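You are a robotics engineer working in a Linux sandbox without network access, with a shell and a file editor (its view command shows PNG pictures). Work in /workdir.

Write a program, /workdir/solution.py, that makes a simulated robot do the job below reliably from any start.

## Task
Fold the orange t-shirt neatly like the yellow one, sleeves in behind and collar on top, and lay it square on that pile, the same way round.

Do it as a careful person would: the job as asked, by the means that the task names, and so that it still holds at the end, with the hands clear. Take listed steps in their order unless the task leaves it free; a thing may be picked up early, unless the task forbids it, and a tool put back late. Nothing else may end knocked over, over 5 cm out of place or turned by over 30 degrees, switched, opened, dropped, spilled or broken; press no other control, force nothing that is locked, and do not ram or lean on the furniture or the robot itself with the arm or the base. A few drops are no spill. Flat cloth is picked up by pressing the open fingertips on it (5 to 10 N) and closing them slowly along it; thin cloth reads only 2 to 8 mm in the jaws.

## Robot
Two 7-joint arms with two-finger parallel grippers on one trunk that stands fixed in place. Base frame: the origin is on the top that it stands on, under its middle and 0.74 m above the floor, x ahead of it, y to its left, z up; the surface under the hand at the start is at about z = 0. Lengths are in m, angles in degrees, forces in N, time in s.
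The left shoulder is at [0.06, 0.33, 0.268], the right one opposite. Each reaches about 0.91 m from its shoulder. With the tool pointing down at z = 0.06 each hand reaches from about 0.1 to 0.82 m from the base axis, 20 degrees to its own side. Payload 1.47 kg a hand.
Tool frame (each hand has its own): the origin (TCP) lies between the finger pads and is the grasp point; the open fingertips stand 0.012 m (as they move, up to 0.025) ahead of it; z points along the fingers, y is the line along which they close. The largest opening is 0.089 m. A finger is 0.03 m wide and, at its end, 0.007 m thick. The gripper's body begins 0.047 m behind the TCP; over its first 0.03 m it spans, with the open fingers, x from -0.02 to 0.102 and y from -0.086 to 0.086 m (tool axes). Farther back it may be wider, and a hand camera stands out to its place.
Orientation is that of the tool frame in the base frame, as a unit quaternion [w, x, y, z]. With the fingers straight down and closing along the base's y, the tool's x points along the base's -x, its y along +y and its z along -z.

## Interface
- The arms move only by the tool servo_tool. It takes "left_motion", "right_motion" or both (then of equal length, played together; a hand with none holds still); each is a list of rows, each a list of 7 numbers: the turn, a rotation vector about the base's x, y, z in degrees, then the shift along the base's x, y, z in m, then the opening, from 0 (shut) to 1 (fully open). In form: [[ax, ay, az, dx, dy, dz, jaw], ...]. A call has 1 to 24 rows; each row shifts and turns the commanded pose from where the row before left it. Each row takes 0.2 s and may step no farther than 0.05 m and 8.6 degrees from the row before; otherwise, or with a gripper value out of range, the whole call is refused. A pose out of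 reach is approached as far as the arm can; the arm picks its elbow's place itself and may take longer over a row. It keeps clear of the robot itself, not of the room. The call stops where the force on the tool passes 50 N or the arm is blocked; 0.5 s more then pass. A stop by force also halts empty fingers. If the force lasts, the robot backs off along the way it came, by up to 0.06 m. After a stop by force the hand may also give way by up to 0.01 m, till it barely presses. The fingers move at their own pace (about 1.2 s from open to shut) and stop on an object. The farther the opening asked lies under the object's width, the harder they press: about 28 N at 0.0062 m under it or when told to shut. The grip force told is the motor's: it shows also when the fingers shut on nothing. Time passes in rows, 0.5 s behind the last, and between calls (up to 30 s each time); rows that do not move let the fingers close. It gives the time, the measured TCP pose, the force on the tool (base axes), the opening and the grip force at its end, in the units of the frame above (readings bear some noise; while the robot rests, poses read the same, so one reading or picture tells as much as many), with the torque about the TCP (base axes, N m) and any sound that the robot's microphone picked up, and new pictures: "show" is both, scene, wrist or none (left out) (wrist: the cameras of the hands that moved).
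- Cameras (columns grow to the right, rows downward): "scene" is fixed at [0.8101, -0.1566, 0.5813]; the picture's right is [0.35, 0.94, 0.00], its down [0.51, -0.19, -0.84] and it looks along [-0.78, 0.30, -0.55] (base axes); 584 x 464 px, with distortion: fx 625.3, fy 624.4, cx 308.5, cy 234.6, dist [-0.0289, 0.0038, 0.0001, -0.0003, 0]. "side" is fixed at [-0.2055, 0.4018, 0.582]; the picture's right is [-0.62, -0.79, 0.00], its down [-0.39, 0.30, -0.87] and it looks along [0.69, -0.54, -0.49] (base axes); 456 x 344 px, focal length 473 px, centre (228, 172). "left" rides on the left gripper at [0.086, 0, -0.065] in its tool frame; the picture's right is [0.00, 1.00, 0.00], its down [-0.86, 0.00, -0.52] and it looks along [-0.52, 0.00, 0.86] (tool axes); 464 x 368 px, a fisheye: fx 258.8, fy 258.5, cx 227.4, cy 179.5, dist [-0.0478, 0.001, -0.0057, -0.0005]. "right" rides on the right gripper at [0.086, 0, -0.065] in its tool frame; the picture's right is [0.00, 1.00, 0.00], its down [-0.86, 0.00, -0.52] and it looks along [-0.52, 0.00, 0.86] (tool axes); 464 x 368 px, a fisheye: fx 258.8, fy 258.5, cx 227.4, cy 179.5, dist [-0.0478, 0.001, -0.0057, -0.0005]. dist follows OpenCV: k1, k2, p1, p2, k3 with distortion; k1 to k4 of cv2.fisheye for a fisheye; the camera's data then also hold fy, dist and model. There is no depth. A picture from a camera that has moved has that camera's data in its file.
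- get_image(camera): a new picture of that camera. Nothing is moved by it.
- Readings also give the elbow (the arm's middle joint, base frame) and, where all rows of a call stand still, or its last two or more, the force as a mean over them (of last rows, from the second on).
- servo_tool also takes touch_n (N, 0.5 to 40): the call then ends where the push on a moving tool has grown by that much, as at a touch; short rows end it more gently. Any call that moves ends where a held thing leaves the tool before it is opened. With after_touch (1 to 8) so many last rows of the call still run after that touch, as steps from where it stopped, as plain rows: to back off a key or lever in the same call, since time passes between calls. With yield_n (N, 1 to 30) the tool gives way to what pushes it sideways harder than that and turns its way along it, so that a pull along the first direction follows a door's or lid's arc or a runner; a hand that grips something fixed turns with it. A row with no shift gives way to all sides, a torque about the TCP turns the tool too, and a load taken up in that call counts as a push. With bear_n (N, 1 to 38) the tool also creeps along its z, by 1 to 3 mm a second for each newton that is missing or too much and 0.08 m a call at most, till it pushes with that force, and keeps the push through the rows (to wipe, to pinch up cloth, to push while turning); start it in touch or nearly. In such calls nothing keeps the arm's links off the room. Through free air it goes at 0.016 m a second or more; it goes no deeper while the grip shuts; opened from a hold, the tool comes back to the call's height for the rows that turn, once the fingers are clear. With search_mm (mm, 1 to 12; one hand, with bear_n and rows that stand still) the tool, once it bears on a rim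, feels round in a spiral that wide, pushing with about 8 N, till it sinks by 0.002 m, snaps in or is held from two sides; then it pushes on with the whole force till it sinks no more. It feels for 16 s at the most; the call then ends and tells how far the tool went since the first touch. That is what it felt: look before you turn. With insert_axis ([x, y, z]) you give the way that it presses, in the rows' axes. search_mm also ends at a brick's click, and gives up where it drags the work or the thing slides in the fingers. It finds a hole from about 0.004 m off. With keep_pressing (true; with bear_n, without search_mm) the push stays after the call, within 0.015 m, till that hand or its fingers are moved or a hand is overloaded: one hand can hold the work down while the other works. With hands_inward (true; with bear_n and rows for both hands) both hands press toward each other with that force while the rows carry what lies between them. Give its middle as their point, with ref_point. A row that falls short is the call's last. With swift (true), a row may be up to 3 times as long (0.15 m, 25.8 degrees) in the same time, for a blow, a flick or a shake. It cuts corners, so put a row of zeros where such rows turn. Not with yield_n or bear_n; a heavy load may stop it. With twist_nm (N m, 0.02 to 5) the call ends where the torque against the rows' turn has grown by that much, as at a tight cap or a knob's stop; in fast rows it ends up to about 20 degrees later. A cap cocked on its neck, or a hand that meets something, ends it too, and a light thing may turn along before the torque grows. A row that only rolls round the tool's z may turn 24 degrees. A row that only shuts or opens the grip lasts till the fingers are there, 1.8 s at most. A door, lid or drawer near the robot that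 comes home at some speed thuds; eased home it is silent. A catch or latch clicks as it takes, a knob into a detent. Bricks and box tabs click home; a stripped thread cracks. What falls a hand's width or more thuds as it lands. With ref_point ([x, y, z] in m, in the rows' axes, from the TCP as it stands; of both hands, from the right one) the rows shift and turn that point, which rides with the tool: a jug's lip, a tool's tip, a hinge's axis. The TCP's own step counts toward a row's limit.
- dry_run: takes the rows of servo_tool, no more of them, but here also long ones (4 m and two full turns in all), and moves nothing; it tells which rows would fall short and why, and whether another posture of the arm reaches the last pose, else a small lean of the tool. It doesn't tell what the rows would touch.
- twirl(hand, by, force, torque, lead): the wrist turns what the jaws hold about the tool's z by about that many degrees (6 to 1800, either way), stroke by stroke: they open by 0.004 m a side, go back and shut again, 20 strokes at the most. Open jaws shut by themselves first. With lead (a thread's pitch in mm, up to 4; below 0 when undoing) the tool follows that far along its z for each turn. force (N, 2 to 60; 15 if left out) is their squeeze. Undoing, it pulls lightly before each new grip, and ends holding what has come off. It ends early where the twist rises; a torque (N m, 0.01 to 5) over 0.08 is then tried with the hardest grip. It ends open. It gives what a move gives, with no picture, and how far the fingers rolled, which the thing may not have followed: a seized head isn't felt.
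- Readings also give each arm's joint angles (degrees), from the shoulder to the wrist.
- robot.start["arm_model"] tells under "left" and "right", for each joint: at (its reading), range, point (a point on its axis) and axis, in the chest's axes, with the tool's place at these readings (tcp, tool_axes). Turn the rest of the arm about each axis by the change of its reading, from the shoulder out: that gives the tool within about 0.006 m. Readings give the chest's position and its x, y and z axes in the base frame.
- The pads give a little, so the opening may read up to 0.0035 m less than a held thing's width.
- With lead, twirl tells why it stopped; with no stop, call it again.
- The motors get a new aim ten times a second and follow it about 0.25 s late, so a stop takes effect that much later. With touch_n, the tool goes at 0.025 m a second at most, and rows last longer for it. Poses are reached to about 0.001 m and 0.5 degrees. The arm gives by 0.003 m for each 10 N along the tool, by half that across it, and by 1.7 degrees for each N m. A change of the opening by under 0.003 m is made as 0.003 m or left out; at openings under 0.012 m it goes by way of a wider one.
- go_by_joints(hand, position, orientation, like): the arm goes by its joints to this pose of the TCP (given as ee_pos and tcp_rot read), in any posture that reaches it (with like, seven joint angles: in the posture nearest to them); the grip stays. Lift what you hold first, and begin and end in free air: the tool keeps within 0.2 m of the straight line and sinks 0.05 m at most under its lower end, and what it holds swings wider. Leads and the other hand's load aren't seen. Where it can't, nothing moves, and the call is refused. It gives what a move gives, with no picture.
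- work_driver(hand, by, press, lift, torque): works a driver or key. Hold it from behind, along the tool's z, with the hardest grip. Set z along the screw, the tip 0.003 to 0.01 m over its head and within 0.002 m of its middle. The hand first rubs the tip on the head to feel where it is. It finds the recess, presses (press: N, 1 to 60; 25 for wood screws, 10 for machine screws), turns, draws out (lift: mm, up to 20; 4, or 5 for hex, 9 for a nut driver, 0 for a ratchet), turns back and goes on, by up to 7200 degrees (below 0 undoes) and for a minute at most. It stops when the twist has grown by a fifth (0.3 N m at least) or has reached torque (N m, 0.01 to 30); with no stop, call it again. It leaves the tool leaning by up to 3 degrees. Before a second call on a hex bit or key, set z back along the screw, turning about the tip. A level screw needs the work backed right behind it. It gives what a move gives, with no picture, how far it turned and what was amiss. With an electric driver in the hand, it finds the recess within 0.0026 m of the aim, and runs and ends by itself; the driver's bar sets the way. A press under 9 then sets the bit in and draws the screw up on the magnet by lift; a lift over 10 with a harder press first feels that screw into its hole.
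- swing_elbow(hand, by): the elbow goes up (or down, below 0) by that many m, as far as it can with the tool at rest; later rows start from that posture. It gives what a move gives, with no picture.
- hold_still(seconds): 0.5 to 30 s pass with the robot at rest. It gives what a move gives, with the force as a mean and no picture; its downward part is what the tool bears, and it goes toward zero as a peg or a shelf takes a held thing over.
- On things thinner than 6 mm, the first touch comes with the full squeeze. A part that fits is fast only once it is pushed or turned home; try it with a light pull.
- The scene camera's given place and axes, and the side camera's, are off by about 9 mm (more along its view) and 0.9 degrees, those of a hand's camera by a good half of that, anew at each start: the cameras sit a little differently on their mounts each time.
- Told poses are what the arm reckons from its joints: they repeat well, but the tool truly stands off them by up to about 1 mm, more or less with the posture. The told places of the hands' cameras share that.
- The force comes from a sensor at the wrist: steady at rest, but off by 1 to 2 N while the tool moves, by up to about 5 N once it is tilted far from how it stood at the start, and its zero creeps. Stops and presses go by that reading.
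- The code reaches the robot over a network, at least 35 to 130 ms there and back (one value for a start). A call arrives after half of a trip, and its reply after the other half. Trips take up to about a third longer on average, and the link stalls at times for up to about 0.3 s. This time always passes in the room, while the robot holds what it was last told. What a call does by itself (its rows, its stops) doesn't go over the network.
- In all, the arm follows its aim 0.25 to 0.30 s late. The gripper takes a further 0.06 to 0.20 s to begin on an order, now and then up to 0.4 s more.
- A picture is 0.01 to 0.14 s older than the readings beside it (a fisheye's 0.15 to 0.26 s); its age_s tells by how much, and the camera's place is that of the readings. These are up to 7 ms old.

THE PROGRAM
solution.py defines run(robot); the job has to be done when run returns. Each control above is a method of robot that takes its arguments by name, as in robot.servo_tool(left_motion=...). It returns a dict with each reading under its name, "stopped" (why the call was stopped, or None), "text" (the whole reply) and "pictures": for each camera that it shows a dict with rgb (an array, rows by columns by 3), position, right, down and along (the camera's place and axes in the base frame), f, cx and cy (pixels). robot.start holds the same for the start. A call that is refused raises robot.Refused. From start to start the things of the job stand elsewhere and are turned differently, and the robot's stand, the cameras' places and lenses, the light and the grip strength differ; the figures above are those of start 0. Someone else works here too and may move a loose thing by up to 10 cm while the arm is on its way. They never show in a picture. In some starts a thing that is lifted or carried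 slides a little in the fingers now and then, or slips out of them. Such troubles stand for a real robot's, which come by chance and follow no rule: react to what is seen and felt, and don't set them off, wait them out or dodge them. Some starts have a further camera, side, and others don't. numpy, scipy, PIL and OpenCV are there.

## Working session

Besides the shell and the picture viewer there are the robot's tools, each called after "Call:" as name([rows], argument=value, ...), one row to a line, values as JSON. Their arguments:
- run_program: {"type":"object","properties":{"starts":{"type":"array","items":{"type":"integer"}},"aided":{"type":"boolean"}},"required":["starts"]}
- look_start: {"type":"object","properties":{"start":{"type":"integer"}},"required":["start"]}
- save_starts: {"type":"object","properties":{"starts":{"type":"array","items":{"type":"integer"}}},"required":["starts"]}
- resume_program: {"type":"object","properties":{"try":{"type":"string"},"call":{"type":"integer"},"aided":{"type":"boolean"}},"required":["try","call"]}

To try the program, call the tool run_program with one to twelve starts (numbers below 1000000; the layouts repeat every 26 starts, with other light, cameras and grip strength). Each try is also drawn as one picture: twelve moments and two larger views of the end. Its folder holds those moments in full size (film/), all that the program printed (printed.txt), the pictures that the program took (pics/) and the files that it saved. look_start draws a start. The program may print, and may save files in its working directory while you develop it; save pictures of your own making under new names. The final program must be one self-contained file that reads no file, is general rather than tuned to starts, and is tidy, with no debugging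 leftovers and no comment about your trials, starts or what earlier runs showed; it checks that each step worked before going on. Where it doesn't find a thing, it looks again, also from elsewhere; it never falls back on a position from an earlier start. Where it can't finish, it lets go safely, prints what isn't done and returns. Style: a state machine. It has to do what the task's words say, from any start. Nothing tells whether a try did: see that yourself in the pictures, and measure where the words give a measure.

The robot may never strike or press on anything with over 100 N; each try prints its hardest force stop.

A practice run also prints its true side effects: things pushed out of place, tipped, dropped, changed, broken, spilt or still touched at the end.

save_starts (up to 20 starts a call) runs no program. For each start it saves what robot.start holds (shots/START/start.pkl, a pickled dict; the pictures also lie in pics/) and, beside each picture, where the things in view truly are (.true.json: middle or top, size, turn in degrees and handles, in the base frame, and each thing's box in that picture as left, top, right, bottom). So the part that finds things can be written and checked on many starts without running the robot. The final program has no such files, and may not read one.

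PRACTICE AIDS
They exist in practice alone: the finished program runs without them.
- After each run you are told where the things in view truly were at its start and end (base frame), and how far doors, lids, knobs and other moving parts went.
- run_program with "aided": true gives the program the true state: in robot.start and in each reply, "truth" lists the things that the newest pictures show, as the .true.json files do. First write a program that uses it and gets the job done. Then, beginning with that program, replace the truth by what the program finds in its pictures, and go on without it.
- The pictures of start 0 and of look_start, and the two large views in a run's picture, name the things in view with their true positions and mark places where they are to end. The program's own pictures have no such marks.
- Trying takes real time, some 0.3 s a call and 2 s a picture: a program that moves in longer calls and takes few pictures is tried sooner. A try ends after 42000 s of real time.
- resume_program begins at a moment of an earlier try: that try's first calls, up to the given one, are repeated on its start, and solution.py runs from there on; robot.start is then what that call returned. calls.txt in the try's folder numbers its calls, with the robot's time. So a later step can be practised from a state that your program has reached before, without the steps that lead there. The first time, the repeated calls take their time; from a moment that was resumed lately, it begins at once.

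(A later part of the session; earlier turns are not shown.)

```bash
cd /workdir && cat src/9_job.py
```

```text
# --------------------------------------------------------------------------------------- the job

TIME_LIMIT = 4000.0
TIME_TO_REDO = 900.0
MOST_SETBACKS = 12  # in a row
MOST_TOWS = 4  # in the course of one folding
MOST_SHIFTS = 2  # between two hangs
NOT_BEGUN = "the shirt is not folded and not on the pile"
SLIMNESS = 0.025  # by so much the shirt is folded narrower than the pile, since it spreads as it is moved
HEM_SLACK, SLEEVE_SLACK = -0.009, 0.009  # how far short of its mirror image a corner or a sleeve is put down


class Job:
    """A state machine: each state checks what the last one left, does one step and names the state to follow."""

    def __init__(self, robot):
        self.arms = Arms(robot)
        self.eyes = Eyes(self.arms)
        self.hands = Hands(self.arms, self.eyes)
        self.pile = self.pile_top = self.planner = self.shape = self.fit = None
        self.piece = None  # the frame of the partly folded shirt
        self.tows, self.after_tow = [], None  # the ways to pull it to a better place, and the state to go on with there
        self.stuck = False  # whether the arms could not go on with it where it lies
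        self.history = []  # the grips of the hangs since the shirt was last in disorder
        self.gripped = None  # the frame at which the last hang ended
        self.laid = None  # the direction in which it should have left the shirt
        self.folded = []  # its sides that are folded in
        self.towings = self.shiftings = self.setbacks = self.snags = 0
        self.undone = NOT_BEGUN
        self.random = np.random.default_rng(1)

    def prepare(self):
        """Find the shirt and the pile, and trim the cameras."""
        self.arms.rise(0.38)
        self.eyes.survey()
        room = self.eyes.room
        self.eyes.calibrate((room.middle(room.shirt) + room.middle(room.pile)) / 2)
        return self.gauge

    def gauge(self):
        """Feel how high the pile is."""
        self.eyes.survey()
        room = self.eyes.room
        places = room.grid.xy[room.grid.grown(room.pile, -0.05)]
        if not len(places):
            raise Setback("the pile is not to be seen")
        self.pile_top = self.hands.feel(places[::len(places) // 6 + 1])
        log("felt", self.pile_top)  #DEV
        if self.pile_top < 0.008:
            raise Setback("the pile was not where it had been seen")
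        return self.inspect

    def take_stock(self):
        """Map the room anew, and measure the pile unless the shirt covers it where it stood."""
        self.eyes.survey(self.pile)
        if not self.eyes.room.pile_covered:
            self.pile = self.eyes.pile(self.pile_top)
        self.eyes.room.add_pile(self.pile)
        if not (self.planner and self.planner.holds_for(self.eyes.room, self.pile)):
            self.planner = Planner(self.eyes.room, self.pile)

    def inspect(self):
        """Tell whether the shirt lies flat and face down, at a place where it can be folded."""
        self.take_stock()
        room = self.eyes.room
        before, middle = self.shape, room.middle(room.shirt)
        self.shape = self.eyes.shirt(middle, 0.005 + room.height(middle))
        if self.snags and before and norm(self.shape.middle - before.middle) > 0.03:
            self.history, self.laid = [], None
        self.fit = fit = self.shape.fit(self.laid)
        keep("look", shape_image(self.shape, fit))  #DEV
        stash("look", self.shape, fit=(fit.frame, fit.scale), room={k: v.astype(np.float16) if getattr(v, "dtype", 0) == np.float32 else v for k, v in vars(self.eyes.room).items() if k != "solid" and (k != "space" or not before)}, pile=(self.pile.frame, self.pile.width, self.pile.length))  #DEV
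        log("fit", fit.frame, fit.scale, fit.score, fit.cover, np.array(fit.sleeves) * 1e4, "print", self.shape.shows_print, np.array([v for k, v in sorted(fit.parts.items())]).round(1), "foldcost", self.planner.fold_cost(fit.frame)[0])  #DEV
        if self.lies_flat() and not self.shape.shows_print and self.planner.accepts(fit.frame):
            self.folded, self.history, self.laid, self.towings, self.stuck = [], [], None, 0, False
            return self.fold_side
        if self.arms.time > TIME_LIMIT:
            return None
        if self.snags > 1 and len(self.shifts()):
            return self.shift
        return self.spread if self.snags < 2 + (fit.score > 0.6) else self.fetch

    def lies_flat(self):
        return self.fit.is_flat(self.history.count("hem"))

    def in_a_row(self, grip):
        return len(list(itertools.takewhile(grip.__eq__, self.history[::-1])))

    def grips(self):
        """Pairs of places to hang the shirt by: the kind of grip, the places, and a doubt."""
        shape, fit = self.shape, self.fit
        in_vain = 0 if self.lies_flat() else self.in_a_row("hem")
        if fit.shows_hem():
            for inward in itertools.product((0, 1), repeat=2):
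                corners = on_table(fit.frame, (HANGS["hem"][0][0] * fit.scale[0] - DEEPER * np.array(inward)) * (1, -1), -0.01)
                yield "hem", [shape.inside(corner, EDGE_INSET) for corner in corners], 12 * in_vain + DEEP_COST * sum(inward)
        if fit.shows_shoulders():
            corners = on_table(fit.frame, np.array([1, -1]) * 0.13, 0.362 * fit.scale[1])
            yield "shoulders", [shape.inside(corner, 0.012) for corner in corners], 16
        if len(self.shifts()) and in_vain < 3:
            return
        if self.history:
            edges = [(a, b, doubt + 60 * max(0.35 + in_frame(self.gripped, (a + b) / 2)[1], 0)) for a, b, doubt in shape.edges()]
            for a, b, doubt in sorted(edges, key=lambda edge: edge[2])[:4 + 2 * self.snags]:
                ends = a + 0.017 * unit(b - a), b + 0.017 * unit(a - b)
                doubt += 5 + 30 * (fit.score > 0.7) + 70 * (self.in_a_row("edge") > 2)
                yield "edge", [shape.inside(end, EDGE_INSET + 0.002) for end in ends], doubt
        tips = [shape.inside(corner, 0.015) for corner in shape.corners()]
        pairs = sorted(itertools.combinations(tips, 2), key=lambda pair: -norm(pair[0] - pair[1]))
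        for rank, (a, b) in enumerate(pairs[:4 + 3 * self.snags]):
            yield "tips", [a, b], 50 + 5 * rank + 30 * (fit.score > 0.7)

    def hang_plans(self):
        """Ways to hang and lay the shirt, the most promising first."""
        room, planner, face = self.eyes.room, self.planner, self.shape.face
        options = []
        for (grip, places, doubt), (side, turns) in itertools.product(self.grips(), HOLDS):
            pick = pair_at(*places[::side], PINCH_Z + room.height(places))
            strained = least_cost(room, [[pair_stance(pick, turns, 1.0)]], (1.0,), HANG_CARE)[0]
            if pick[4] < 0.06 or strained >= BLOCKED:
                continue
            doubt += strained + 400 * room.height(places) + 15 * room.on_brink(places) + self.random.uniform(0, 8 * self.snags)
            sides, choices = (((side * face, -side * face), planner.choices(side * face, turns)) if GRIPS[grip] == "hem"
                              else ((1, -1), planner.blind_choices(turns)))
            for laid_side, costs in zip(sides, choices):
                options += [(doubt + costs[place], grip, pick, laid_side, turns, planner.frames[place])
                            for place in planner.best_places(costs)]
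        for cost, grip, pick, side, turns, frame in sorted(options, key=lambda option: option[0]):
            course = planner.course(frame, GRIPS[grip], side)
            over = np.r_[(2 * pick[:2] + course[0, :2]) / 3, course[0, 2], (2 * pick[3] + course[0, 3]) / 3, pick[4]]
            yield *self.hands.hanging(cost, pick, over, course, turns), grip, frame

    def spread(self):
        """Hang the shirt from both hands and lay it out again."""
        course, grip, frame = self.hands.hang(self.hang_plans())
        self.planner.tried(frame)
        self.gripped = np.r_[course[-1, :2], bearing((course[-1] - course[0])[:2])]
        self.laid = None if grip == "edge" else self.gripped[2] + 180 * (grip == "hem")
        self.history.append(grip)
        self.setbacks = self.snags = self.shiftings = 0
        return self.inspect

    def shifts(self):
        """The ways to draw the shirt along the table that may still help to get at its hem."""
        return self.planner.shifts(self.fit.frame, self.shape.face) if self.fit.shows_hem() and self.shiftings < MOST_SHIFTS else ()

    def shift(self):
        """Where the hem shows but both hands cannot take it, draw the shirt a little way with one, keeping it spread."""
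        shape, room, way, options = self.shape, self.eyes.room, self.shifts()[0], []
        self.shiftings += 1
        aside = in_frame([*shape.middle, bearing(way)], shape.rim)[0]
        for offset in (0, 0.04, -0.04, 0.08, -0.08):
            start = shape.inside(shape.tip(way, shape.rim[abs(aside - offset) < 0.01]), 0.015)
            end = start + way + 0.015 * unit(way)
            move = np.r_[start, PINCH_Z + room.height(start)], np.r_[end, LAY_Z + room.height(end)], 0.02
            options.append((100 * abs(offset) + 15 * room.on_brink([start, end]), move))
        self.hands.drag(options)
        self.shape, self.snags = None, 0
        return self.inspect

    def fetch(self):
        """Where both hands cannot get at the shirt, pull it to the roomiest place with one."""
        shape, room, frames = self.shape, self.eyes.room, self.planner.frames
        if not len(frames):
            raise Setback("there is no room to spread the shirt")
        middles = on_table(frames, 0, 0.21)
        goal = middles[np.argmin(self.planner.cramped(frames) + 20 * norm(middles - (0.38, 0)))]
        tips = [shape.inside(corner, 0.015) for corner in shape.corners()]
        start = max(tips, key=lambda tip: min(room.grid.read(room.floor, tip), 0.1) + self.random.uniform(0, 0.03))
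        self.snags, self.history, self.laid = 0, [], None
        self.hands.drag([(0, (np.r_[start, PINCH_Z + room.height(start)], np.r_[goal + 0.1 * unit(goal - start), 0.06], 0.3))])
        return self.inspect

    def side_shows(self, side):
        """Look at the spread shirt again, and tell whether the sleeve on this side still lies out."""
        self.shape = self.eyes.shirt(on_table(self.fit.frame, 0, 0.21))
        self.fit = fit = self.shape.refined(self.fit.frame, self.fit.scale, self.folded)
        log("side", fit.frame, fit.scale, fit.score, np.array(fit.sleeves) * 1e4, "extents", [[round(1000 * self.shape.reach(fit.frame, s, u - 0.01, u + 0.01)) for u in (0.02, 0.08, 0.14, 0.2, 0.26, 0.32, 0.36)] for s in (1, -1)], in_frame(fit.frame, self.shape.rim)[1].min(), in_frame(fit.frame, self.shape.rim)[1].max())  #DEV
        self.piece = fit.frame
        keep("flap", shape_image(self.shape, fit))  #DEV
        stash("flap", self.shape, fit=(fit.frame, fit.scale))  #DEV
        return fit.score > 0.5 and self.shape.reach(fit.frame, side, 0.25, 0.33) > BODY_HALF - 0.01

    def inward(self, side, place, slack):
        """The move that takes the cloth at a place over the line along which this side is to be folded."""
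        start = self.shape.inside(place, EDGE_INSET + 0.001 + 0.3 * self.eyes.room.height(place))  # what lies higher seems farther out
        across, along = in_frame(self.fit.frame, start)
        if -side in self.folded:
            first = np.median([self.shape.reach(self.fit.frame, -side, u, u + 0.02) for u in np.arange(0.04, 0.34, 0.03)])
            slack += np.clip(self.pile.width - SLIMNESS - 2 * first, -0.016, 0.016)
        end = on_table(self.fit.frame, side * (self.pile.width + slack) - across, along)
        log("flap", side, across, along, "to", in_frame(self.fit.frame, end)[0])  #DEV
        return np.r_[start, PINCH_Z + self.eyes.room.height(start)], np.r_[end, LAY_Z + 0.002], 0.38 * norm(end - start)

    def sleeve_moves(self, side):
        """Moves that fold the sleeve in, each with a doubt: a grip had best be at its end and off the pile's brink."""
        frame, rim, room = self.fit.frame, self.shape.rim, self.eyes.room
        along = in_frame(frame, rim)[1]
        cuff = self.shape.tip(heading(frame[2] + side * 80), rim[(along > 0.25) & (along < 0.33)])
        moves = []
        for back, aside, doubt in ((0, 0, 0), (0, 0.025, 5), (0, -0.025, 5), (DEEPER, 0, DEEP_COST)):
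            move = self.inward(side, on_table([*cuff, frame[2]], -side * back, aside), SLEEVE_SLACK)
            moves.append((doubt + 15 * room.on_brink(move[0][:2]) + 5 * self.setbacks * self.random.uniform(), move))
        return moves

    def fold_side(self):
        """Take a corner of the hem and the sleeve above it, and fold that side over onto the back."""
        side = -self.folded[0] if self.folded else 1
        if not self.side_shows(side):
            return self.inspect
        frame = self.fit.frame
        reaches = [self.shape.reach(frame, side, 0.01 + deeper, 0.05 + deeper) for deeper in (0, DEEPER)]
        if reaches[0] < BODY_HALF - 0.025:
            return self.inspect
        corner, above = (self.inward(side, on_table(frame, side * reach, 0.019 + deeper), HEM_SLACK)
                         for reach, deeper in zip(reaches, (0, DEEPER)))
        try:
            self.hands.fold([(doubt, [corner, sleeve]) for doubt, sleeve in self.sleeve_moves(side)], FLAP_CARE)
        except OutOfReach:
            self.hands.drag([(0, corner), (DEEP_COST, above)], folding=True)
            self.folded.append(side)
            return self.fold_sleeve
        self.folded.append(side)
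        return self.halve if len(self.folded) == 2 else self.fold_side

    def fold_sleeve(self):
        """Where there is no room for both hands, one folds the sleeve in after the corner."""
        side = self.folded[-1]
        if not self.side_shows(side):
            return self.inspect
        self.hands.drag(self.sleeve_moves(side), folding=True)
        return self.halve if len(self.folded) == 2 else self.fold_side

    def halve(self):
        """Fold the hem up to the shoulders."""
        shape = self.eyes.shirt(on_table(self.piece, 0, 0.21), 0.01)
        box = Box(shape, self.piece[2])
        length = box.length + box.proud[0]
        log("strip", box.frame, box.width, box.length, box.fill, box.proud, "extents", [[round(1000 * shape.reach(box.frame, s, u - 0.01, u + 0.01)) for u in (0.02, 0.08, 0.14, 0.2, 0.26, 0.32, 0.36)] for s in (1, -1)])  #DEV
        keep("strip", shape_image(shape, box=box))  #DEV
        stash("strip", shape, frame=box.frame)  #DEV
        if not self.promising(box, BODY_LENGTH):
            return self.inspect
        if self.worth_towing(box.frame, BODY_LENGTH, self.planner.strip_cost):
            self.after_tow = self.halve
            return self.tow
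        crease = length - self.pile.length - 0.008
        across = np.array([side * max(shape.reach(box.frame, side, 0.01, 0.04) - 0.016, 0.062) for side in (1, -1)])
        options = []
        for (inset, doubt), (height, flatness) in itertools.product(((0.008, 0), (0.008 + DEEPER, DEEP_COST)), ((0.135, 0), (0.09, 10))):
            starts = on_table(box.frame, across, [max(shape.begins(box.frame, place), 0) + inset for place in across])
            ends = starts + (min(2 * crease - inset, length - 0.03) - inset) * heading(box.frame[2])
            options.append((doubt + flatness, [(np.r_[start, PINCH_Z + 0.002], np.r_[end, 0.05], height - inset / 2)
                                               for start, end in zip(starts, ends)]))
        self.hands.fold(options, PACKET_CARE / 2)
        self.piece, self.stuck, self.setbacks = np.r_[on_table(box.frame, 0, crease), box.frame[2]], False, 0
        return self.stack

    def worth_towing(self, frame, length, cost_of):
        """Whether a partly folded shirt had better be pulled elsewhere; if so, note the best ways."""
        here = BLOCKED if self.stuck else min(cost_of(frame[None])[0], BLOCKED)
        if here < 2 * TOW_COST or self.towings >= MOST_TOWS:
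            return False
        costs, courses = self.planner.tow_costs(frame[None], length, cost_of)[:, 0], list(tow_courses(length))
        self.tows = [(costs[k], towing(placed(frame[None], courses[k])[0])) for k in np.argsort(costs)[:6] if costs[k] < here]
        log("tows", here, np.sort(costs)[:6].round())  #DEV
        return bool(self.tows)

    def tow(self):
        """Pull the partly folded shirt by its near end to where both hands can go on with it."""
        self.towings += 1
        self.piece, self.stuck = self.hands.tow(self.tows), False
        return self.after_tow

    def promising(self, box, length):
        """Whether a partly folded shirt, meant to be this long, can still turn out neat."""
        return (-0.045 < box.width - self.pile.width < 0.03 and abs(box.length - length) < 0.045
                and box.proud[1:].max() < 0.03 and box.fill > 0.9)

    def packet(self):
        """Look at the room and at the halved shirt again, and give the rectangle that it fills."""
        self.take_stock()
        shape = self.eyes.shirt(on_table(self.piece, 0, 0.11), 0.012)
        box = Box(shape, self.piece[2], 25)
        log("packet", box.frame, box.width, box.length, box.fill, box.proud)  #DEV
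        keep("packet", shape_image(shape, box=box))  #DEV
        stash("packet", shape, frame=self.piece)  #DEV
        return box

    def stack(self):
        """Take the folded shirt by its folded edge and turn it over: onto the pile, or else onto the table near it."""
        box, planner = self.packet(), self.planner
        if not self.promising(box, self.pile.length):
            return self.inspect
        if self.worth_towing(box.frame, PACKET_LENGTH, planner.packet_cost):
            self.after_tow = self.stack
            return self.tow
        if planner.pick_cost(box.frame[None], planner.direct)[0] < BLOCKED and not self.stuck:
            try:
                self.turn_over(box, planner.direct, self.pile.frame, self.pile.top)
                return self.check
            except OutOfReach:
                if self.towings < 2:
                    raise
        for costs, berth in sorted(planner.berths, key=lambda option: planner.pick_cost(box.frame[None], option[0])[0])[:3]:
            try:
                self.turn_over(box, costs, berth, 0.0)
                return self.haul
            except OutOfReach:
                continue
        raise OutOfReach("the arms cannot bring the folded shirt to the pile")

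    def turn_over(self, box, costs, frame, top):
        """Carry the halved shirt into a frame at this height, by the best of the close holds, which have these costs."""
        half, plans = max(box.width / 2 - 0.016, 0.062), []
        for cost, (side, turns) in zip(costs, CLOSE_HOLDS):
            course = landing(frame, top, -side, half)
            pick, over = (pair_on(box.frame, side * half, *place) for place in ((PACKET_INSET, PINCH_Z + 0.006), (0.09, course[0, 2])))
            plans.append(self.hands.hanging(min(cost, BLOCKED) / 2, pick, over, course, turns))
        self.hands.carry(plans)
        self.piece, self.setbacks = frame, 0

    def haul(self):
        """Pull the shirt, which now lies the right way up, from the table onto the pile."""
        box = self.packet()
        if not self.promising(box, self.pile.length) or sharpness(haul_courses(box.frame, self.pile.frame))[0] > 2.5:
            return self.inspect
        self.hands.tow([(0, self.pile.hauling(box.frame))])
        return self.check

    def flaws(self):
        """What may be wrong with the shirt on the pile, each as a share of what passes as neat."""
        pile = self.pile
        shape = self.eyes.shirt(pile.middle, pile.top + 0.01)
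        box = Box(shape, pile.frame[2])
        across, along = in_frame(pile.frame, shape.rim)
        beyond = np.array([along.max() - pile.length, across.max() - pile.width / 2, -along.min(), -across.min() - pile.width / 2])
        motif = np.array(in_frame(box.frame, shape.print_cells if shape.shows_print else shape.cells))
        astray = pile.outside(shape.yellow_cells)
        log("result", np.array(in_frame(self.pile.frame, box.frame[:2])), wrap(box.frame[2] - self.pile.frame[2]), box.width, box.length, box.fill, box.proud, "beyond", beyond, "motif", (motif[0].min() + motif[0].max()) / 2, motif[1].mean(), "astray", astray[astray < 0.12].max(initial=0))  #DEV
        keep("result", shape_image(shape, box=self.pile))  #DEV
        stash("result", shape, pile=dict(frame=pile.frame, width=pile.width, length=pile.length))  #DEV
        return {"it stands out over the pile": beyond.max() / 0.014,
                "it lies short of the pile's edge": -(beyond - np.maximum(box.proud - pile.box.proud, 0)).min() / 0.022,
                "its size is not the pile's": abs(beyond[:2] + beyond[2:]).max() / 0.021,
                "a part of it sticks out": (box.proud - (0.004, 0, 0, 0)).max() / 0.014,
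                "it is not square": max(abs(wrap(box.frame[2] - pile.frame[2])) / 5, (1 - box.fill) / 0.05),
                "its front is not on top": 2.0 * (not shape.shows_print),
                "its collar is not in the middle": max(motif[1].mean() / 0.08, abs(motif[0].min() + motif[0].max()) / 0.04),
                "the pile has been moved from under it": astray[astray < 0.12].max(initial=0) / 0.025}

    def check(self):
        """Measure the shirt against the pile under it. If it is not neat, begin again while that is likely to do better."""
        flaws = self.flaws()
        self.undone = "; ".join(flaw for flaw, share in flaws.items() if share > 1)
        log("verdict", self.undone or "NEAT", np.array(list(flaws.values())).round(2))  #DEV
        spare = TIME_LIMIT - self.arms.time
        if spare < TIME_TO_REDO or max(flaws.values()) <= np.interp(spare / TIME_TO_REDO, (1, 2.5), (1.3, 1)):
            return None
        self.undone = NOT_BEGUN
        return self.inspect

    def let_go(self):
        """Lower what the hands hold, open them and lift them clear."""
        arms = self.arms
        shut = [hand for hand in (0, 1) if arms.jaws[hand] < 0.05]
        if shut:
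            low = arms.poses.copy()
            low[shut, 2] = np.minimum(low[shut, 2], 0.1)
            leg = between(arms.poses, low, 12)
            arms.move([leg[:max(np.cumprod(strain(self.eyes.room, leg) < 2 * BLOCKED).sum(), 1)]], touch_n=8)
            arms.grip(shut, (0.4, 0.4))
        arms.rise(0.14)

    def after_setback(self, state, setback):
        """The state to go on with. A step that looks before it acts is tried again, unless that seems to be in vain."""
        self.let_go()
        self.setbacks += 1
        if self.setbacks > MOST_SETBACKS:
            self.undone += f" ({setback})"
            return None
        if state in (self.prepare, self.gauge, self.inspect):
            return state
        if state == self.spread and isinstance(setback, OutOfReach) and len(self.shifts()):
            return self.shift
        if state in (self.spread, self.shift, self.fetch):
            self.snags += 1
            return self.inspect
        if state == self.tow:
            return self.after_tow
        if isinstance(setback, OutOfReach) and state in (self.halve, self.stack) and not self.stuck:
            self.stuck = True
        elif isinstance(setback, OutOfReach) or self.setbacks > 3:
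            self.planner.shun(self.fit.frame)
            return self.inspect
        return state

    def run(self):
        state = self.prepare
        while state:
            log("STATE", state.__name__, self.arms.time)  #DEV
            try:
                state = state()
            except (Setback, self.arms.robot.Refused, ValueError) as setback:  # the last, where a picture leaves nothing to measure
                log("SETBACK", setback, "" if isinstance(setback, Setback) else __import__("traceback").format_exc())  #DEV
                state = self.after_setback(state, setback)
        print("Not done: " + self.undone if self.undone else "The shirt lies folded on the pile.")


def run(robot):
    Job(robot).run()
```

```bash
cd /workdir && cat src/8_hands.py src/3_arms.py
```

```text
# ------------------------------------------------------------------------------- handling cloth

FINGER_HALF_WIDTH = 0.015
WIDEST = {"hem": 0.15, "blind": 0.18}  # half the distance to which the hands part to draw the shirt taut
TRAILING_LEAN = 20.0  # as cloth is put down the fingers point back along it, so that its end falls flat


def by_fingertips(leg, hands):
    """The leg shifted so that leaning fingers meet the table where upright ones would."""
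    leg = leg.copy()
    for hand in hands:
        closing, ahead = heading(leg[:, hand, 3] + 90), heading(leg[:, hand, 3])
        roll, pitch = (np.radians((leg[:, hand, 4:] * axis).sum(-1)) for axis in (closing, ahead))
        leg[:, hand, :2] -= TIP * np.sin(roll)[:, None] * closing
        leg[:, hand, 2] += TIP * (np.cos(np.hypot(roll, pitch)) - 1) + 0.8 * FINGER_HALF_WIDTH * abs(np.sin(pitch))
    return leg


def arc(start, end, height, count=13):
    """Rows from start to end, with z in the third column going over an arc of this height."""
    angles = np.linspace(0, np.pi, count)
    rows = start + np.outer((1 - np.cos(angles)) / 2, end - start)
    rows[:, 2] += height * np.sin(angles)
    return rows


def trailing(way, count):
    return -TRAILING_LEAN * np.outer(np.clip(np.linspace(-0.5, 1.2, count), 0, 1), unit(way))


class Hands:
    """The ways to take up cloth and put it down."""

    def __init__(self, arms, eyes):
        self.arms, self.eyes = arms, eyes
        self.random = np.random.default_rng(2)

    def choose(self, plans, care=0.0, hands_of=lambda plan: (0, 1)):
        """Of plans (cost, legs, levels, ...) in rising cost, the one that the arms can follow best, eased."""
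        room, plans = self.eyes.room, iter(plans)
        for _ in range(5):
            tried = []
            for plan in itertools.islice(plans, 8):
                path, worst = eased_path(room, plan[1], plan[2], hands_of(plan), care=care)
                tried.append((plan[0] + worst, len(tried), worst, path, plan))
                if min(tried)[0] < plan[0] + 2:
                    break
            log("choose", np.array([(t[4][0], t[2]) for t in tried]).round().astype(int).tolist()) if tried else 0  #DEV
            for rank, (_, _, worst, path, plan) in enumerate(sorted(tried)):
                if worst < BLOCKED:
                    self.arms.get_ready(path[0][0], 45, 0.09)
                    others = variations(room, path, plan[2], hands_of(plan), self.random, care)
                    for legs in itertools.chain([path], itertools.islice(others, 12 * (rank < 2))):
                        legs = [by_fingertips(leg, hands_of(plan)) for leg in legs]
                        if self.can_follow(legs):
                            return legs, plan
        raise OutOfReach("the arms cannot make this move")

    def can_follow(self, path):
        return any(self.arms.in_reach(approach + path) for approach in self.arms.routes(path[0][0])[:2])

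    def ranked(self, plans, care):
        """The hopeful plans, in the order of their costs and of the burdens where they take up and put down the cloth."""
        ends = [[plan[1][leg][-1] for plan in plans] for leg in (0, -1)]
        costs = least_cost(self.eyes.room, [ends], (1.0, 0.0), care) + [plan[0] for plan in plans]
        return [plans[index] for index in np.argsort(costs)[:12] if costs[index] < 3.5 * BLOCKED]

    def pinch(self, hands, down, opening):
        """Go down this leg, press the open fingertips on the cloth and close them."""
        arms = self.arms
        arms.travel(down[0], jaw=opening)
        free = arms.pushes
        arms.move([down], hands=hands, stride=0.02, touch_n=9)
        if norm((arms.poses - down[-1])[:, :2]).max() > 0.015:
            raise Setback("a hand fell short")
        for hand in hands:
            if arms.poses[hand, 2] > PINCH_Z + 0.014 and arms.pushes[hand] < free[hand] + 3:
                lower = arms.poses.copy()
                lower[hand, 2] = PINCH_Z + 0.004
                arms.move([lower[None]], hands=(hand,), stride=0.004, touch_n=4)
        for _ in range(2):
            if arms.grip(hands, (opening, opening / 2, 0), bear_n=7):
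                raise Setback("the fingers were stopped as they closed")
            if arms.widths[list(hands)].max() < THICKEST:
                break
        if not self.holds(hands):
            raise Setback("the fingers caught no cloth")

    def holds(self, hands):
        return all(EMPTY < width < THICKEST for width in self.arms.widths[list(hands)])

    def put_down(self, hands, leg, way, stride=0.045):
        """Carry the cloth along the leg, let go and draw the fingers off it."""
        self.arms.follow([leg], hands=hands, stride=stride)
        held = self.holds(hands)
        self.arms.grip(hands, (0.35, 0.35))
        away = np.repeat(self.arms.poses[None], 2, 0)
        for hand in hands:
            away[:, hand, :3] += np.c_[np.outer((0.018, 0.03), unit(way)), (0.015, 0.07)]
            last = away[1, hand]
            if arm_balls(hand, last[None])[1][0] > EASY_REACH + 0.015:
                last[4:] = stance(hand, last[:2], last[2], last[3], last[4:])[0, 4:]
        self.arms.move([away[:1], away[1:]], hands=hands, stride=0.025)
        if not held:
            raise Setback("the cloth slipped from the fingers")

    def alone(self, courses, level, tilt=0.0):
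        """The hand that can best follow one of these courses while the other keeps aside, its legs and that course.

        A course is a cost and rows of points; a fourth column gives the bearing along which the jaws close.
        """
        room, plans = self.eyes.room, []
        for (cost, rows), hand in itertools.product(courses, (0, 1)):
            xy, middle = rows[:, :2], rows[len(rows) // 2]
            if len(middle) > 3:
                yaws = [rows[:, 3] - middle[3] + wrist_yaw(hand, middle[:2], middle[3] + turn) for turn in (90, -90)]
            else:
                yaws = [bearing(xy - SHOULDERS[hand, :2]) + turn for turn in (180, 130, 230)]
            for yaw in yaws:
                twist = stance(hand, xy, rows[:, 2], yaw, tilt, level)[2, 3] - yaw[2]
                poses = stance(hand, xy, rows[:, 2], yaw + twist, tilt, level)
                legs = [np.stack([poses, np.tile(aside, (len(poses), 1))][::1 - 2 * hand], 1)
                        for aside in parking(room, 1 - hand)]
                costs = [strain(room, leg).max() for leg in legs]
                leg = legs[np.argmin(np.round(costs))]
                plans.append((cost + min(costs) / 20 + abs(twist) / 10, [leg[:3], leg[3:]], [1, level[3:]], rows, hand))
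        path, (*_, rows, hand) = self.choose(sorted(plans, key=lambda plan: plan[0]), hands_of=lambda plan: plan[-1:])
        return hand, path, rows

    def drag(self, options, folding=False):
        """Take the cloth with one hand and carry it over an arc, by one of these options: a doubt and a move.

        A move is a start, an end and the height of the arc between them.
        """
        doubts, moves = zip(*options)
        courses = [np.r_[between(raised(start, 0.05), start, 3), arc(start, end, height)] for start, end, height in moves]
        way, count = (moves[0][1] - moves[0][0])[:2], len(courses[0]) - 3
        if folding:
            courses = [np.c_[rows, np.full(len(rows), bearing(way))] for rows in courses]
        hand, (down, over), _ = self.alone(zip(doubts, courses), np.r_[1, 1, 1, np.linspace(1, 0, count)],
                                           np.r_[np.zeros((3, 2)), trailing(way, count)])
        self.pinch((hand,), down, 0.4)
        self.put_down((hand,), over, way, stride=0.03)

    def tow(self, options):
        """Pull a folded piece by the middle of its near end, and give its frame there.

        An option is a cost and rows of x, y, z and the direction in which the piece lies behind the hand.
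        """
        courses = [(cost, np.r_[between(raised(rows[0], 0.05), raised(rows[0], -0.005), 3), rows]) for cost, rows in options]
        hand, (down, along), rows = self.alone(courses, np.r_[1, 1, 1, np.linspace(1, 0, len(options[0][1]))])
        log("tow", hand, rows[3], rows[-1])  #DEV
        self.pinch((hand,), down, 0.55)
        self.put_down((hand,), along, -heading(rows[-1, 3]), stride=0.012)
        return np.r_[rows[-1, :2] - PACKET_INSET * heading(rows[-1, 3]), rows[-1, 3]]

    def feel(self, places):
        """The height of what lies at one of these places, by a light touch of the shut fingertips."""
        arms = self.arms
        hand, (down, _), _ = self.alone([(0, between([*xy, 0.17], [*xy, 0.11], 6)) for xy in places], np.ones(6))
        arms.travel(down[0], jaw=0.0)
        deep = down[-1:].copy()
        deep[:, hand, 2] -= 0.11
        arms.move([down], hands=(hand,), touch_n=3) or arms.move([deep], hands=(hand,), stride=0.002, touch_n=3)
        lean = np.radians(norm(arms.poses[hand, 4:]))
        height = arms.poses[hand, 2] - TIP * np.cos(lean) - FINGER_HALF_WIDTH * np.sin(lean)
        arms.move([down[:1]], jaw=0.4, hands=(hand,))
        return height

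    def fold(self, options, care):
        """Take the cloth with both hands and fold it over, by one of these options: a doubt and two moves."""
        room, plans = self.eyes.room, []
        way = sum(end - start for start, end, _ in options[0][1])[:2]
        for (doubt, moves), (order, turns) in itertools.product(options, HOLDS):
            points = np.stack([arc(*move) for move in moves[::order]], 1)
            level = np.linspace(1, 0, len(points))
            over = pair_at(points[:, 0, :2], points[:, 1, :2], 0.0)
            over[:, 2], over[:, 3] = points[..., 2].mean(1), wrap(over[:, 3], over[0, 3])
            legs = [pair_stance(between(raised(over[0], 0.05), over[0], 3), turns, 1.0),
                    pair_stance(over, turns, level, trailing(way, len(over)))]
            legs[1][..., 2] = points[..., 2]
            legs[0][..., 2] += legs[1][0, :, 2] - over[0, 2]
            plans.append((doubt, legs, [1, level]))
        (down, over), _ = self.choose(self.ranked(plans, care), care)
        self.pinch((0, 1), down, 0.4)
        self.put_down((0, 1), over, way, stride=0.03)

    def hanging(self, cost, pick, over, course, turns):
        """The plan to take cloth up at the pair pose pick, lift it by way of over, and lay it along the course."""
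        room = self.eyes.room
        up = np.r_[between(pick, over, 7)[:-1], between(over, np.r_[course[0, :4], pick[4]], 7)]
        level = np.clip(np.linspace(1, -2, len(up)), 0, 1)
        legs = [pair_stance(between(raised(pick, 0.05), pick, 3), turns, 1.0), pair_stance(up, turns, level),
                self.laying_leg(course, turns)]
        swept = np.concatenate([between(*leg[:, :2], 5) for leg in legs[1][3:]])
        cost += tightness(room.grid.read(room.tall, swept).min() + 0.01, 0.12, 4)
        return cost, legs, [1, level, 0], course, turns

    @staticmethod
    def laying_leg(course, turns):
        return pair_stance(course, turns, 0.0, trailing(course[-1, :2] - course[0, :2], len(course)))

    def stretch(self, most):
        """Part the hands till the cloth between them is taut; give half their distance."""
        arms = self.arms
        line = arms.poses[0, :2] - arms.poses[1, :2]
        outward = np.zeros((2, 6))
        outward[:, :2] = np.outer((1, -1), unit(line))
        leg = arms.poses + np.arange(0, max(most - norm(line) / 2, 0.001), 0.0025)[:, None, None] * outward
        leg = leg[:max(np.cumprod(strain(self.eyes.room, leg) < BLOCKED).sum(), 1)]
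        stopped = arms.move([leg], hands=(0, 1), stride=0.0025, touch_n=3) if len(leg) > 1 else None
        if stopped:
            arms.move([(arms.poses - 0.002 * outward)[None]], hands=(0, 1))
        tips = arms.poses[:, :3] + TIP * attitude(arms.poses).apply([0, 0, 1])
        return norm(tips[0] - tips[1]) / 2

    def hang(self, plans):
        """Hang the shirt from both hands, draw it taut and lay it out; give the course, the grip and the frame chosen."""
        (down, up, lay), (*_, course, turns, grip, frame) = self.choose(plans, HANG_CARE)
        log("hang", grip, "pick", down[-1, :, :2].ravel(), "start", course[1], "end", course[-1], turns)  #DEV
        self.pinch((0, 1), down, 0.4)
        self.arms.follow([up], hands=(0, 1))
        if self.holds((0, 1)):
            taut = self.stretch(WIDEST[GRIPS[grip]])
            log("taut", taut)  #DEV
            for half in np.linspace(taut, min(taut, course[0, 4]), 3):
                leg = self.laying_leg(np.c_[course[:, :4], np.full(len(course), half)], turns)
                (leg,), worst = eased_path(self.eyes.room, [leg], [0], start=self.arms.poses, care=HANG_CARE)
                leg = by_fingertips(leg, (0, 1))
                if worst < BLOCKED and self.arms.in_reach([leg]):
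                    lay = leg
                    break
        self.put_down((0, 1), lay, course[-1, :2] - course[0, :2])
        return course, grip, frame

    def carry(self, plans):
        """Lift the folded shirt by its folded edge, let it come to rest and lay it down slowly."""
        (down, up, lay), (*_, course, turns) = self.choose(self.ranked(plans, PACKET_CARE), PACKET_CARE)
        log("hang packet", "pick", down[-1, :, :2].ravel(), "start", course[0], "end", course[-1], turns)  #DEV
        self.pinch((0, 1), down, 0.55)
        self.arms.follow([up], hands=(0, 1), stride=0.03)
        self.arms.robot.hold_still(seconds=1.0)
        self.put_down((0, 1), lay, course[-1, :2] - course[0, :2], stride=0.02)


# ------------------------------------------------------------------------------- moving the arms

TIP = 0.025  # from the tool's origin to the ends of the fingers
FULL_OPENING = 0.089
EMPTY, THICKEST = 0.0009, 0.022  # jaws that hold cloth read between these
BENT_ELBOW = 80.0  # a fourth joint that is well clear of straight
PARKED_JOINTS = (-32, 0, 118, 0, 94)  # the second to the sixth, with the elbow straight above the arm


class Arms:
    """Both arms. A leg is an array of poses, rows by hands by 6; a path is a list of legs."""

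    def __init__(self, robot):
        self.robot, self.room = robot, Room()
        self.random = np.random.default_rng(3)
        self.read(robot.start)
        self.jaws = np.minimum(self.widths / FULL_OPENING, 1.0)

    def read(self, reply):
        poses = []
        for hand, name in enumerate(HANDS):
            place = np.array(reply[name + "_ee_pos"], float)
            turned = Rotation.from_quat(np.roll(reply[name + "_tcp_rot"], -1))
            along = turned.apply([0, 0, 1])
            tilt = unit(along[:2]) * np.degrees(np.arctan2(norm(along[:2]), -along[2]))
            yaw = bearing((attitude([0, 0, 0, 0, *tilt]).inv() * turned).apply([1, 0, 0])[0] * [1, -1, 1])
            wrist = (1 - 2 * hand) * reply[name + "_joint angles"][-1]
            yaw = wrap(yaw, bearing(place[:2] - SHOULDERS[hand, :2]) + 180 + wrist)
            poses.append([*place, yaw, *tilt])
        self.poses, self.time = np.array(poses), reply["time_s"]
        self.widths = np.array([reply[name + "_grip_width"] for name in HANDS])
        self.pushes = np.array([reply[name + "_contact_force"][2] for name in HANDS])
        self.elbows = np.array([reply[name + "_elbow"] for name in HANDS])
        self.joints = np.array([reply[name + "_joint angles"] for name in HANDS], float)
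        self.reading = reply  #DEV

    def steps(self, path, stride, turn, pace=lambda leg: 1.0):
        """The path cut into even steps, beginning where the hands are, and shortened by the pace along each leg."""
        cut = [self.poses]
        for leg in path:
            leg = np.concatenate([[cut[-1]], leg])
            change = np.diff(leg, axis=0)
            effort = np.maximum(norm(change[..., :3]) / stride, (abs(change[..., 3]) + norm(change[..., 4:])) / turn)
            done = np.r_[0, np.cumsum(effort.max(1) / pace(leg) + 1e-9)]
            marks = np.linspace(0, done[-1], int(done[-1]) + 2)[1:]
            cut.extend(np.stack([np.interp(marks, done, c) for c in leg.reshape(-1, 12).T], 1).reshape(-1, 2, 6))
        return np.array(cut)

    @staticmethod
    def motions(hands, poses, jaws):
        motions = {}
        for hand in hands:
            turned = attitude(poses[:, hand])
            motions[HANDS[hand] + "_motion"] = np.c_[(turned[1:] * turned[:-1].inv()).as_rotvec(degrees=True),
                                                     np.diff(poses[:, hand, :3], axis=0), jaws[:, hand]].tolist()
        return motions

    def send(self, hands, poses, jaws, **options):
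        """Play the rows; tell why they stopped, or None."""
        for first in range(0, len(jaws), 24):
            rows = slice(first, first + 24)
            reply = self.robot.servo_tool(**self.motions(hands, poses[first:first + 25], jaws[rows]), **options)
            self.jaws[list(hands)] = jaws[rows][-1, list(hands)]
            self.read(reply)
            log_move(self, hands, poses[first:first + 25][-1], options)  #DEV
            if reply["stopped"] or not self.at(poses[first:first + 25][-1]):
                return reply["stopped"]
        return None

    def move(self, path, jaw=None, hands=None, stride=0.045, swift=False, **options):
        """Move along the path, slowly where there is little room. The jaws open wider only once the hands are apart."""
        def pace(leg):
            about, apart = leeway(self.room, leg)
            gaps = np.minimum(about, apart + 0.01) if swift else about
            return np.minimum(np.interp(np.minimum(gaps[1:], gaps[:-1]), (0.02, 0.11), (0.022, 0.1)) / stride, 1)

        poses = self.steps(path, stride, 24 if swift else 8, pace)
        if hands is None:
            hands = [hand for hand in (0, 1) if np.ptp(poses[:, hand] * [1, 1, 1, .002, .002, .002], 0).max() > 0.002]
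        if not len(hands):
            return None
        jaws = np.tile(self.jaws if jaw is None else np.broadcast_to(jaw, 2), (len(poses) - 1, 1))
        cramped = np.cumprod(np.minimum(*leeway(self.room, poses[:-2])) < 0.05).sum() if len(poses) > 2 else 0
        jaws[:cramped] = np.minimum(jaws[0], np.maximum(self.jaws, 0.55))
        return self.send(hands, poses, jaws, **options, **({"swift": True} if swift else {}))

    def follow(self, path, **options):
        """Move, and make sure that the hands got to the end."""
        stopped = self.move(path, **options)
        if stopped or not self.at(path[-1][-1]):
            raise Setback(stopped or "a hand fell short")

    def at(self, poses):
        return norm(self.poses[:, :3] - poses[:, :3]).max() < 0.02

    def grip(self, hands, openings, **options):
        return self.send(hands, np.repeat(self.poses[None], len(openings) + 1, 0),
                         np.repeat(np.array(openings, float)[:, None], 2, 1), **options)

    def rise(self, z):
        high = self.poses.copy()
        high[:, 2] = np.maximum(high[:, 2], z)
        self.move([high[None]])

    def in_reach(self, path):
        """Ask the robot whether it could follow the path."""
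        for stride in (0.12, 0.2, 0.35, 1.0):
            poses = self.steps(path, stride, stride * 250)
            if len(poses) <= 25:
                break
        poses = poses[:25]
        hands = [hand for hand in (0, 1) if np.ptp(poses[:, hand], 0).max() > 0] or [0]
        try:
            reply = self.robot.dry_run(**self.motions(hands, poses, np.full((len(poses) - 1, 2), 0.4)))
        except self.robot.Refused:
            log("dry refused", __import__("sys").exc_info()[1])  #DEV
            return True
        log("dry", reply["text"]) if "fall short" in reply["text"] else None  #DEV
        return "fall short" not in reply["text"]

    @staticmethod
    def swing(start, end, height):
        """A path that lifts the hands, swings them round their shoulders and lowers them."""
        moving = [hand for hand in (0, 1) if abs(start[hand] - end[hand]).max() > 1e-6]
        legs = [np.repeat(poses[None], count, 0) for poses, count in ((start, 5), (start, 15), (end, 5))]
        for hand in moving:
            a, b = start[hand], end[hand]
            outs = np.array([a[:2], b[:2]]) - SHOULDERS[hand, :2]
            round_way = SHOULDERS[hand, :2] + between(*norm(outs), 15)[:, None] * heading(between(*bearing(outs), 15))
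            rest = between(a[2:], b[2:], 15)
            over = stance(hand, round_way, np.maximum(rest[:, 0], height), rest[:, 1], rest[:, 2:])
            for leg, poses in zip(legs, (between(a, over[0], 5), over, between(over[-1], b, 5))):
                leg[:, hand] = poses
        return [leg for leg in legs if np.ptp(leg, 0).max() > 1e-3]

    def routes(self, end):
        """Ways for the empty hands to these poses, the least awkward first."""
        room, start = self.room, self.poses
        ways = [[start, end], [start, np.array([end[0], start[1]]), end], [start, np.array([start[0], end[1]]), end]]
        for hand in (0, 1):
            one, two = start.copy(), end.copy()
            one[hand] = two[hand] = parking(room, hand)[0]
            ways += [[start, one, two, end], [start, one, end]]
        found = {}
        for way, height in itertools.product(ways, (0.16, 0.36)):
            path = [leg for a, b in zip(way, way[1:]) for leg in self.swing(a, b, height)] or [end[None]]
            cost = strain(room, np.concatenate(path))
            freed = np.argmax(cost < BLOCKED)
            if freed <= 8 and cost[:freed + 1].max() < cost[0] + 5 and cost[freed:].max() < BLOCKED:
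                found[round(cost[freed:].max() + cost[freed:].mean() + 0.15 * len(path), 3)] = path
        return [found[cost] for cost in sorted(found)]

    def part(self):
        """Draw each hand some way up and toward its own side, by whichever way is free."""
        for hand in np.argsort(self.poses[:, 1] * (1, -1)):
            ends = np.repeat(self.poses[None], 300, 0)
            ends[:, hand] += self.random.normal((0, 0, 0.06, 0, 0, 0), (0.07, 0.07, 0.07, 25, 14, 14), (len(ends), 6))
            ends[:, hand, 2] = np.maximum(ends[:, hand, 2], max(min(self.poses[hand, 2], 0.25), 0.12))
            burdens = burden(self.room, between(self.poses[None], ends, 7))
            costs = burdens[-1] + burdens.mean(0) + 100 * norm(ends[:, hand, :3] - parking(self.room, hand)[0, :3])
            costs[burdens.max(0) >= np.maximum(burdens[0] + 2, BLOCKED)] = np.inf
            ends = ends[np.argsort(costs)[:min(np.isfinite(costs).sum(), 6)]]
            if not any(self.in_reach([end[None]]) and not self.move([end[None]], stride=0.025) for end in ends):
                self.bend(hand)

    def bend(self, hand):
        """Draw an arm back by its joints if it is stretched so straight that the servo would bend it the wrong way."""
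        lack = BENT_ELBOW - self.joints[hand, 3]
        if lack > 35:
            x, y, z, yaw, *tilt = self.poses[hand]
            xy = (x, y) + 0.06 * unit(SHOULDERS[hand, :2] - (x, y))
            self.set_joints(hand, stance(hand, xy, z + 0.05, yaw, np.array(tilt))[0],
                            self.joints[hand] + lack * np.array([0, -0.55, 0, 1, 0, -0.45, 0]))

    def travel(self, end, jaw=None):
        """Bring the empty hands to these poses."""
        if strain(self.room, end[None])[0] >= BLOCKED:
            raise Setback("no room for the hands there")
        for _ in range(5):
            path = next(filter(self.in_reach, self.routes(end)[:4]), None)
            if path is not None:
                self.move([part for leg in path for part in (leg, leg[-1:])], jaw, (0, 1), stride=0.1, swift=True)
                if self.at(end):
                    return
            log("part")  #DEV
            self.part()
        raise Setback("no free way for the hands")

    def get_ready(self, poses, most_turn, most_stray):
        """If a wrist has far to turn for these poses or an elbow has strayed, park the arms and set their joints."""
        turns = np.clip(wrist_turns(poses), 20, 340)
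        elbows = [arm_balls(hand, self.poses[[hand]])[0][0, -2] for hand in (0, 1)]

        def amiss():
            return (abs(turns - wrist_turns(self.poses)) > most_turn) | (abs(self.joints[:, 2]) > 100)

        if not (amiss() | (norm(self.elbows - elbows) > most_stray)).any():
            return
        parked = np.array([parking(self.room, hand)[0] for hand in (0, 1)])
        bearings = bearing(parked[:, :2] - SHOULDERS[:, :2])
        parked[:, 3] = bearings + np.clip(wrist_turns(self.poses), 40, 320)
        self.travel(parked)
        parked[:, 3] = bearings + turns
        for hand, side in enumerate((1, -1)):
            if amiss()[hand] or norm(self.elbows[hand] - arm_balls(hand, parked[[hand]])[0][0, -2]) > most_stray:
                self.set_joints(hand, parked[hand], [-side * bearings[hand], *PARKED_JOINTS, side * (turns[hand] - 180)])

    def set_joints(self, hand, pose, like):
        """Bring one arm by its joints to a pose, in a posture like these joint angles, if it can get there."""
        try:
            self.read(self.robot.go_by_joints(hand=HANDS[hand], position=pose[:3].tolist(), like=np.array(like).tolist(),
                                              orientation=np.roll(attitude(pose).as_quat()[0], 1).tolist()))
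            log_move(self, [hand], np.array([pose, pose]), ["joints"])  #DEV
        except self.robot.Refused:
            log("joints refused", __import__("sys").exc_info()[1])  #DEV
            pass


def wrist_turns(poses):
    return poses[:, 3] - bearing(poses[:, :2] - SHOULDERS[:, :2])


def parking(room, hand):
    """Poses that keep a hand out of the way, the easiest first."""
    side = 1 - 2 * hand
    angles = side * np.array([35.0, 55.0, 15.0, 75.0])
    poses = stance(hand, SHOULDERS[hand, :2] + 0.3 * heading(angles), 0.4, angles + 180)
    cost = arm_strain(room, hand, poses)[0] + 0.01 * np.arange(len(poses))
    return poses[np.argsort(cost)]
```

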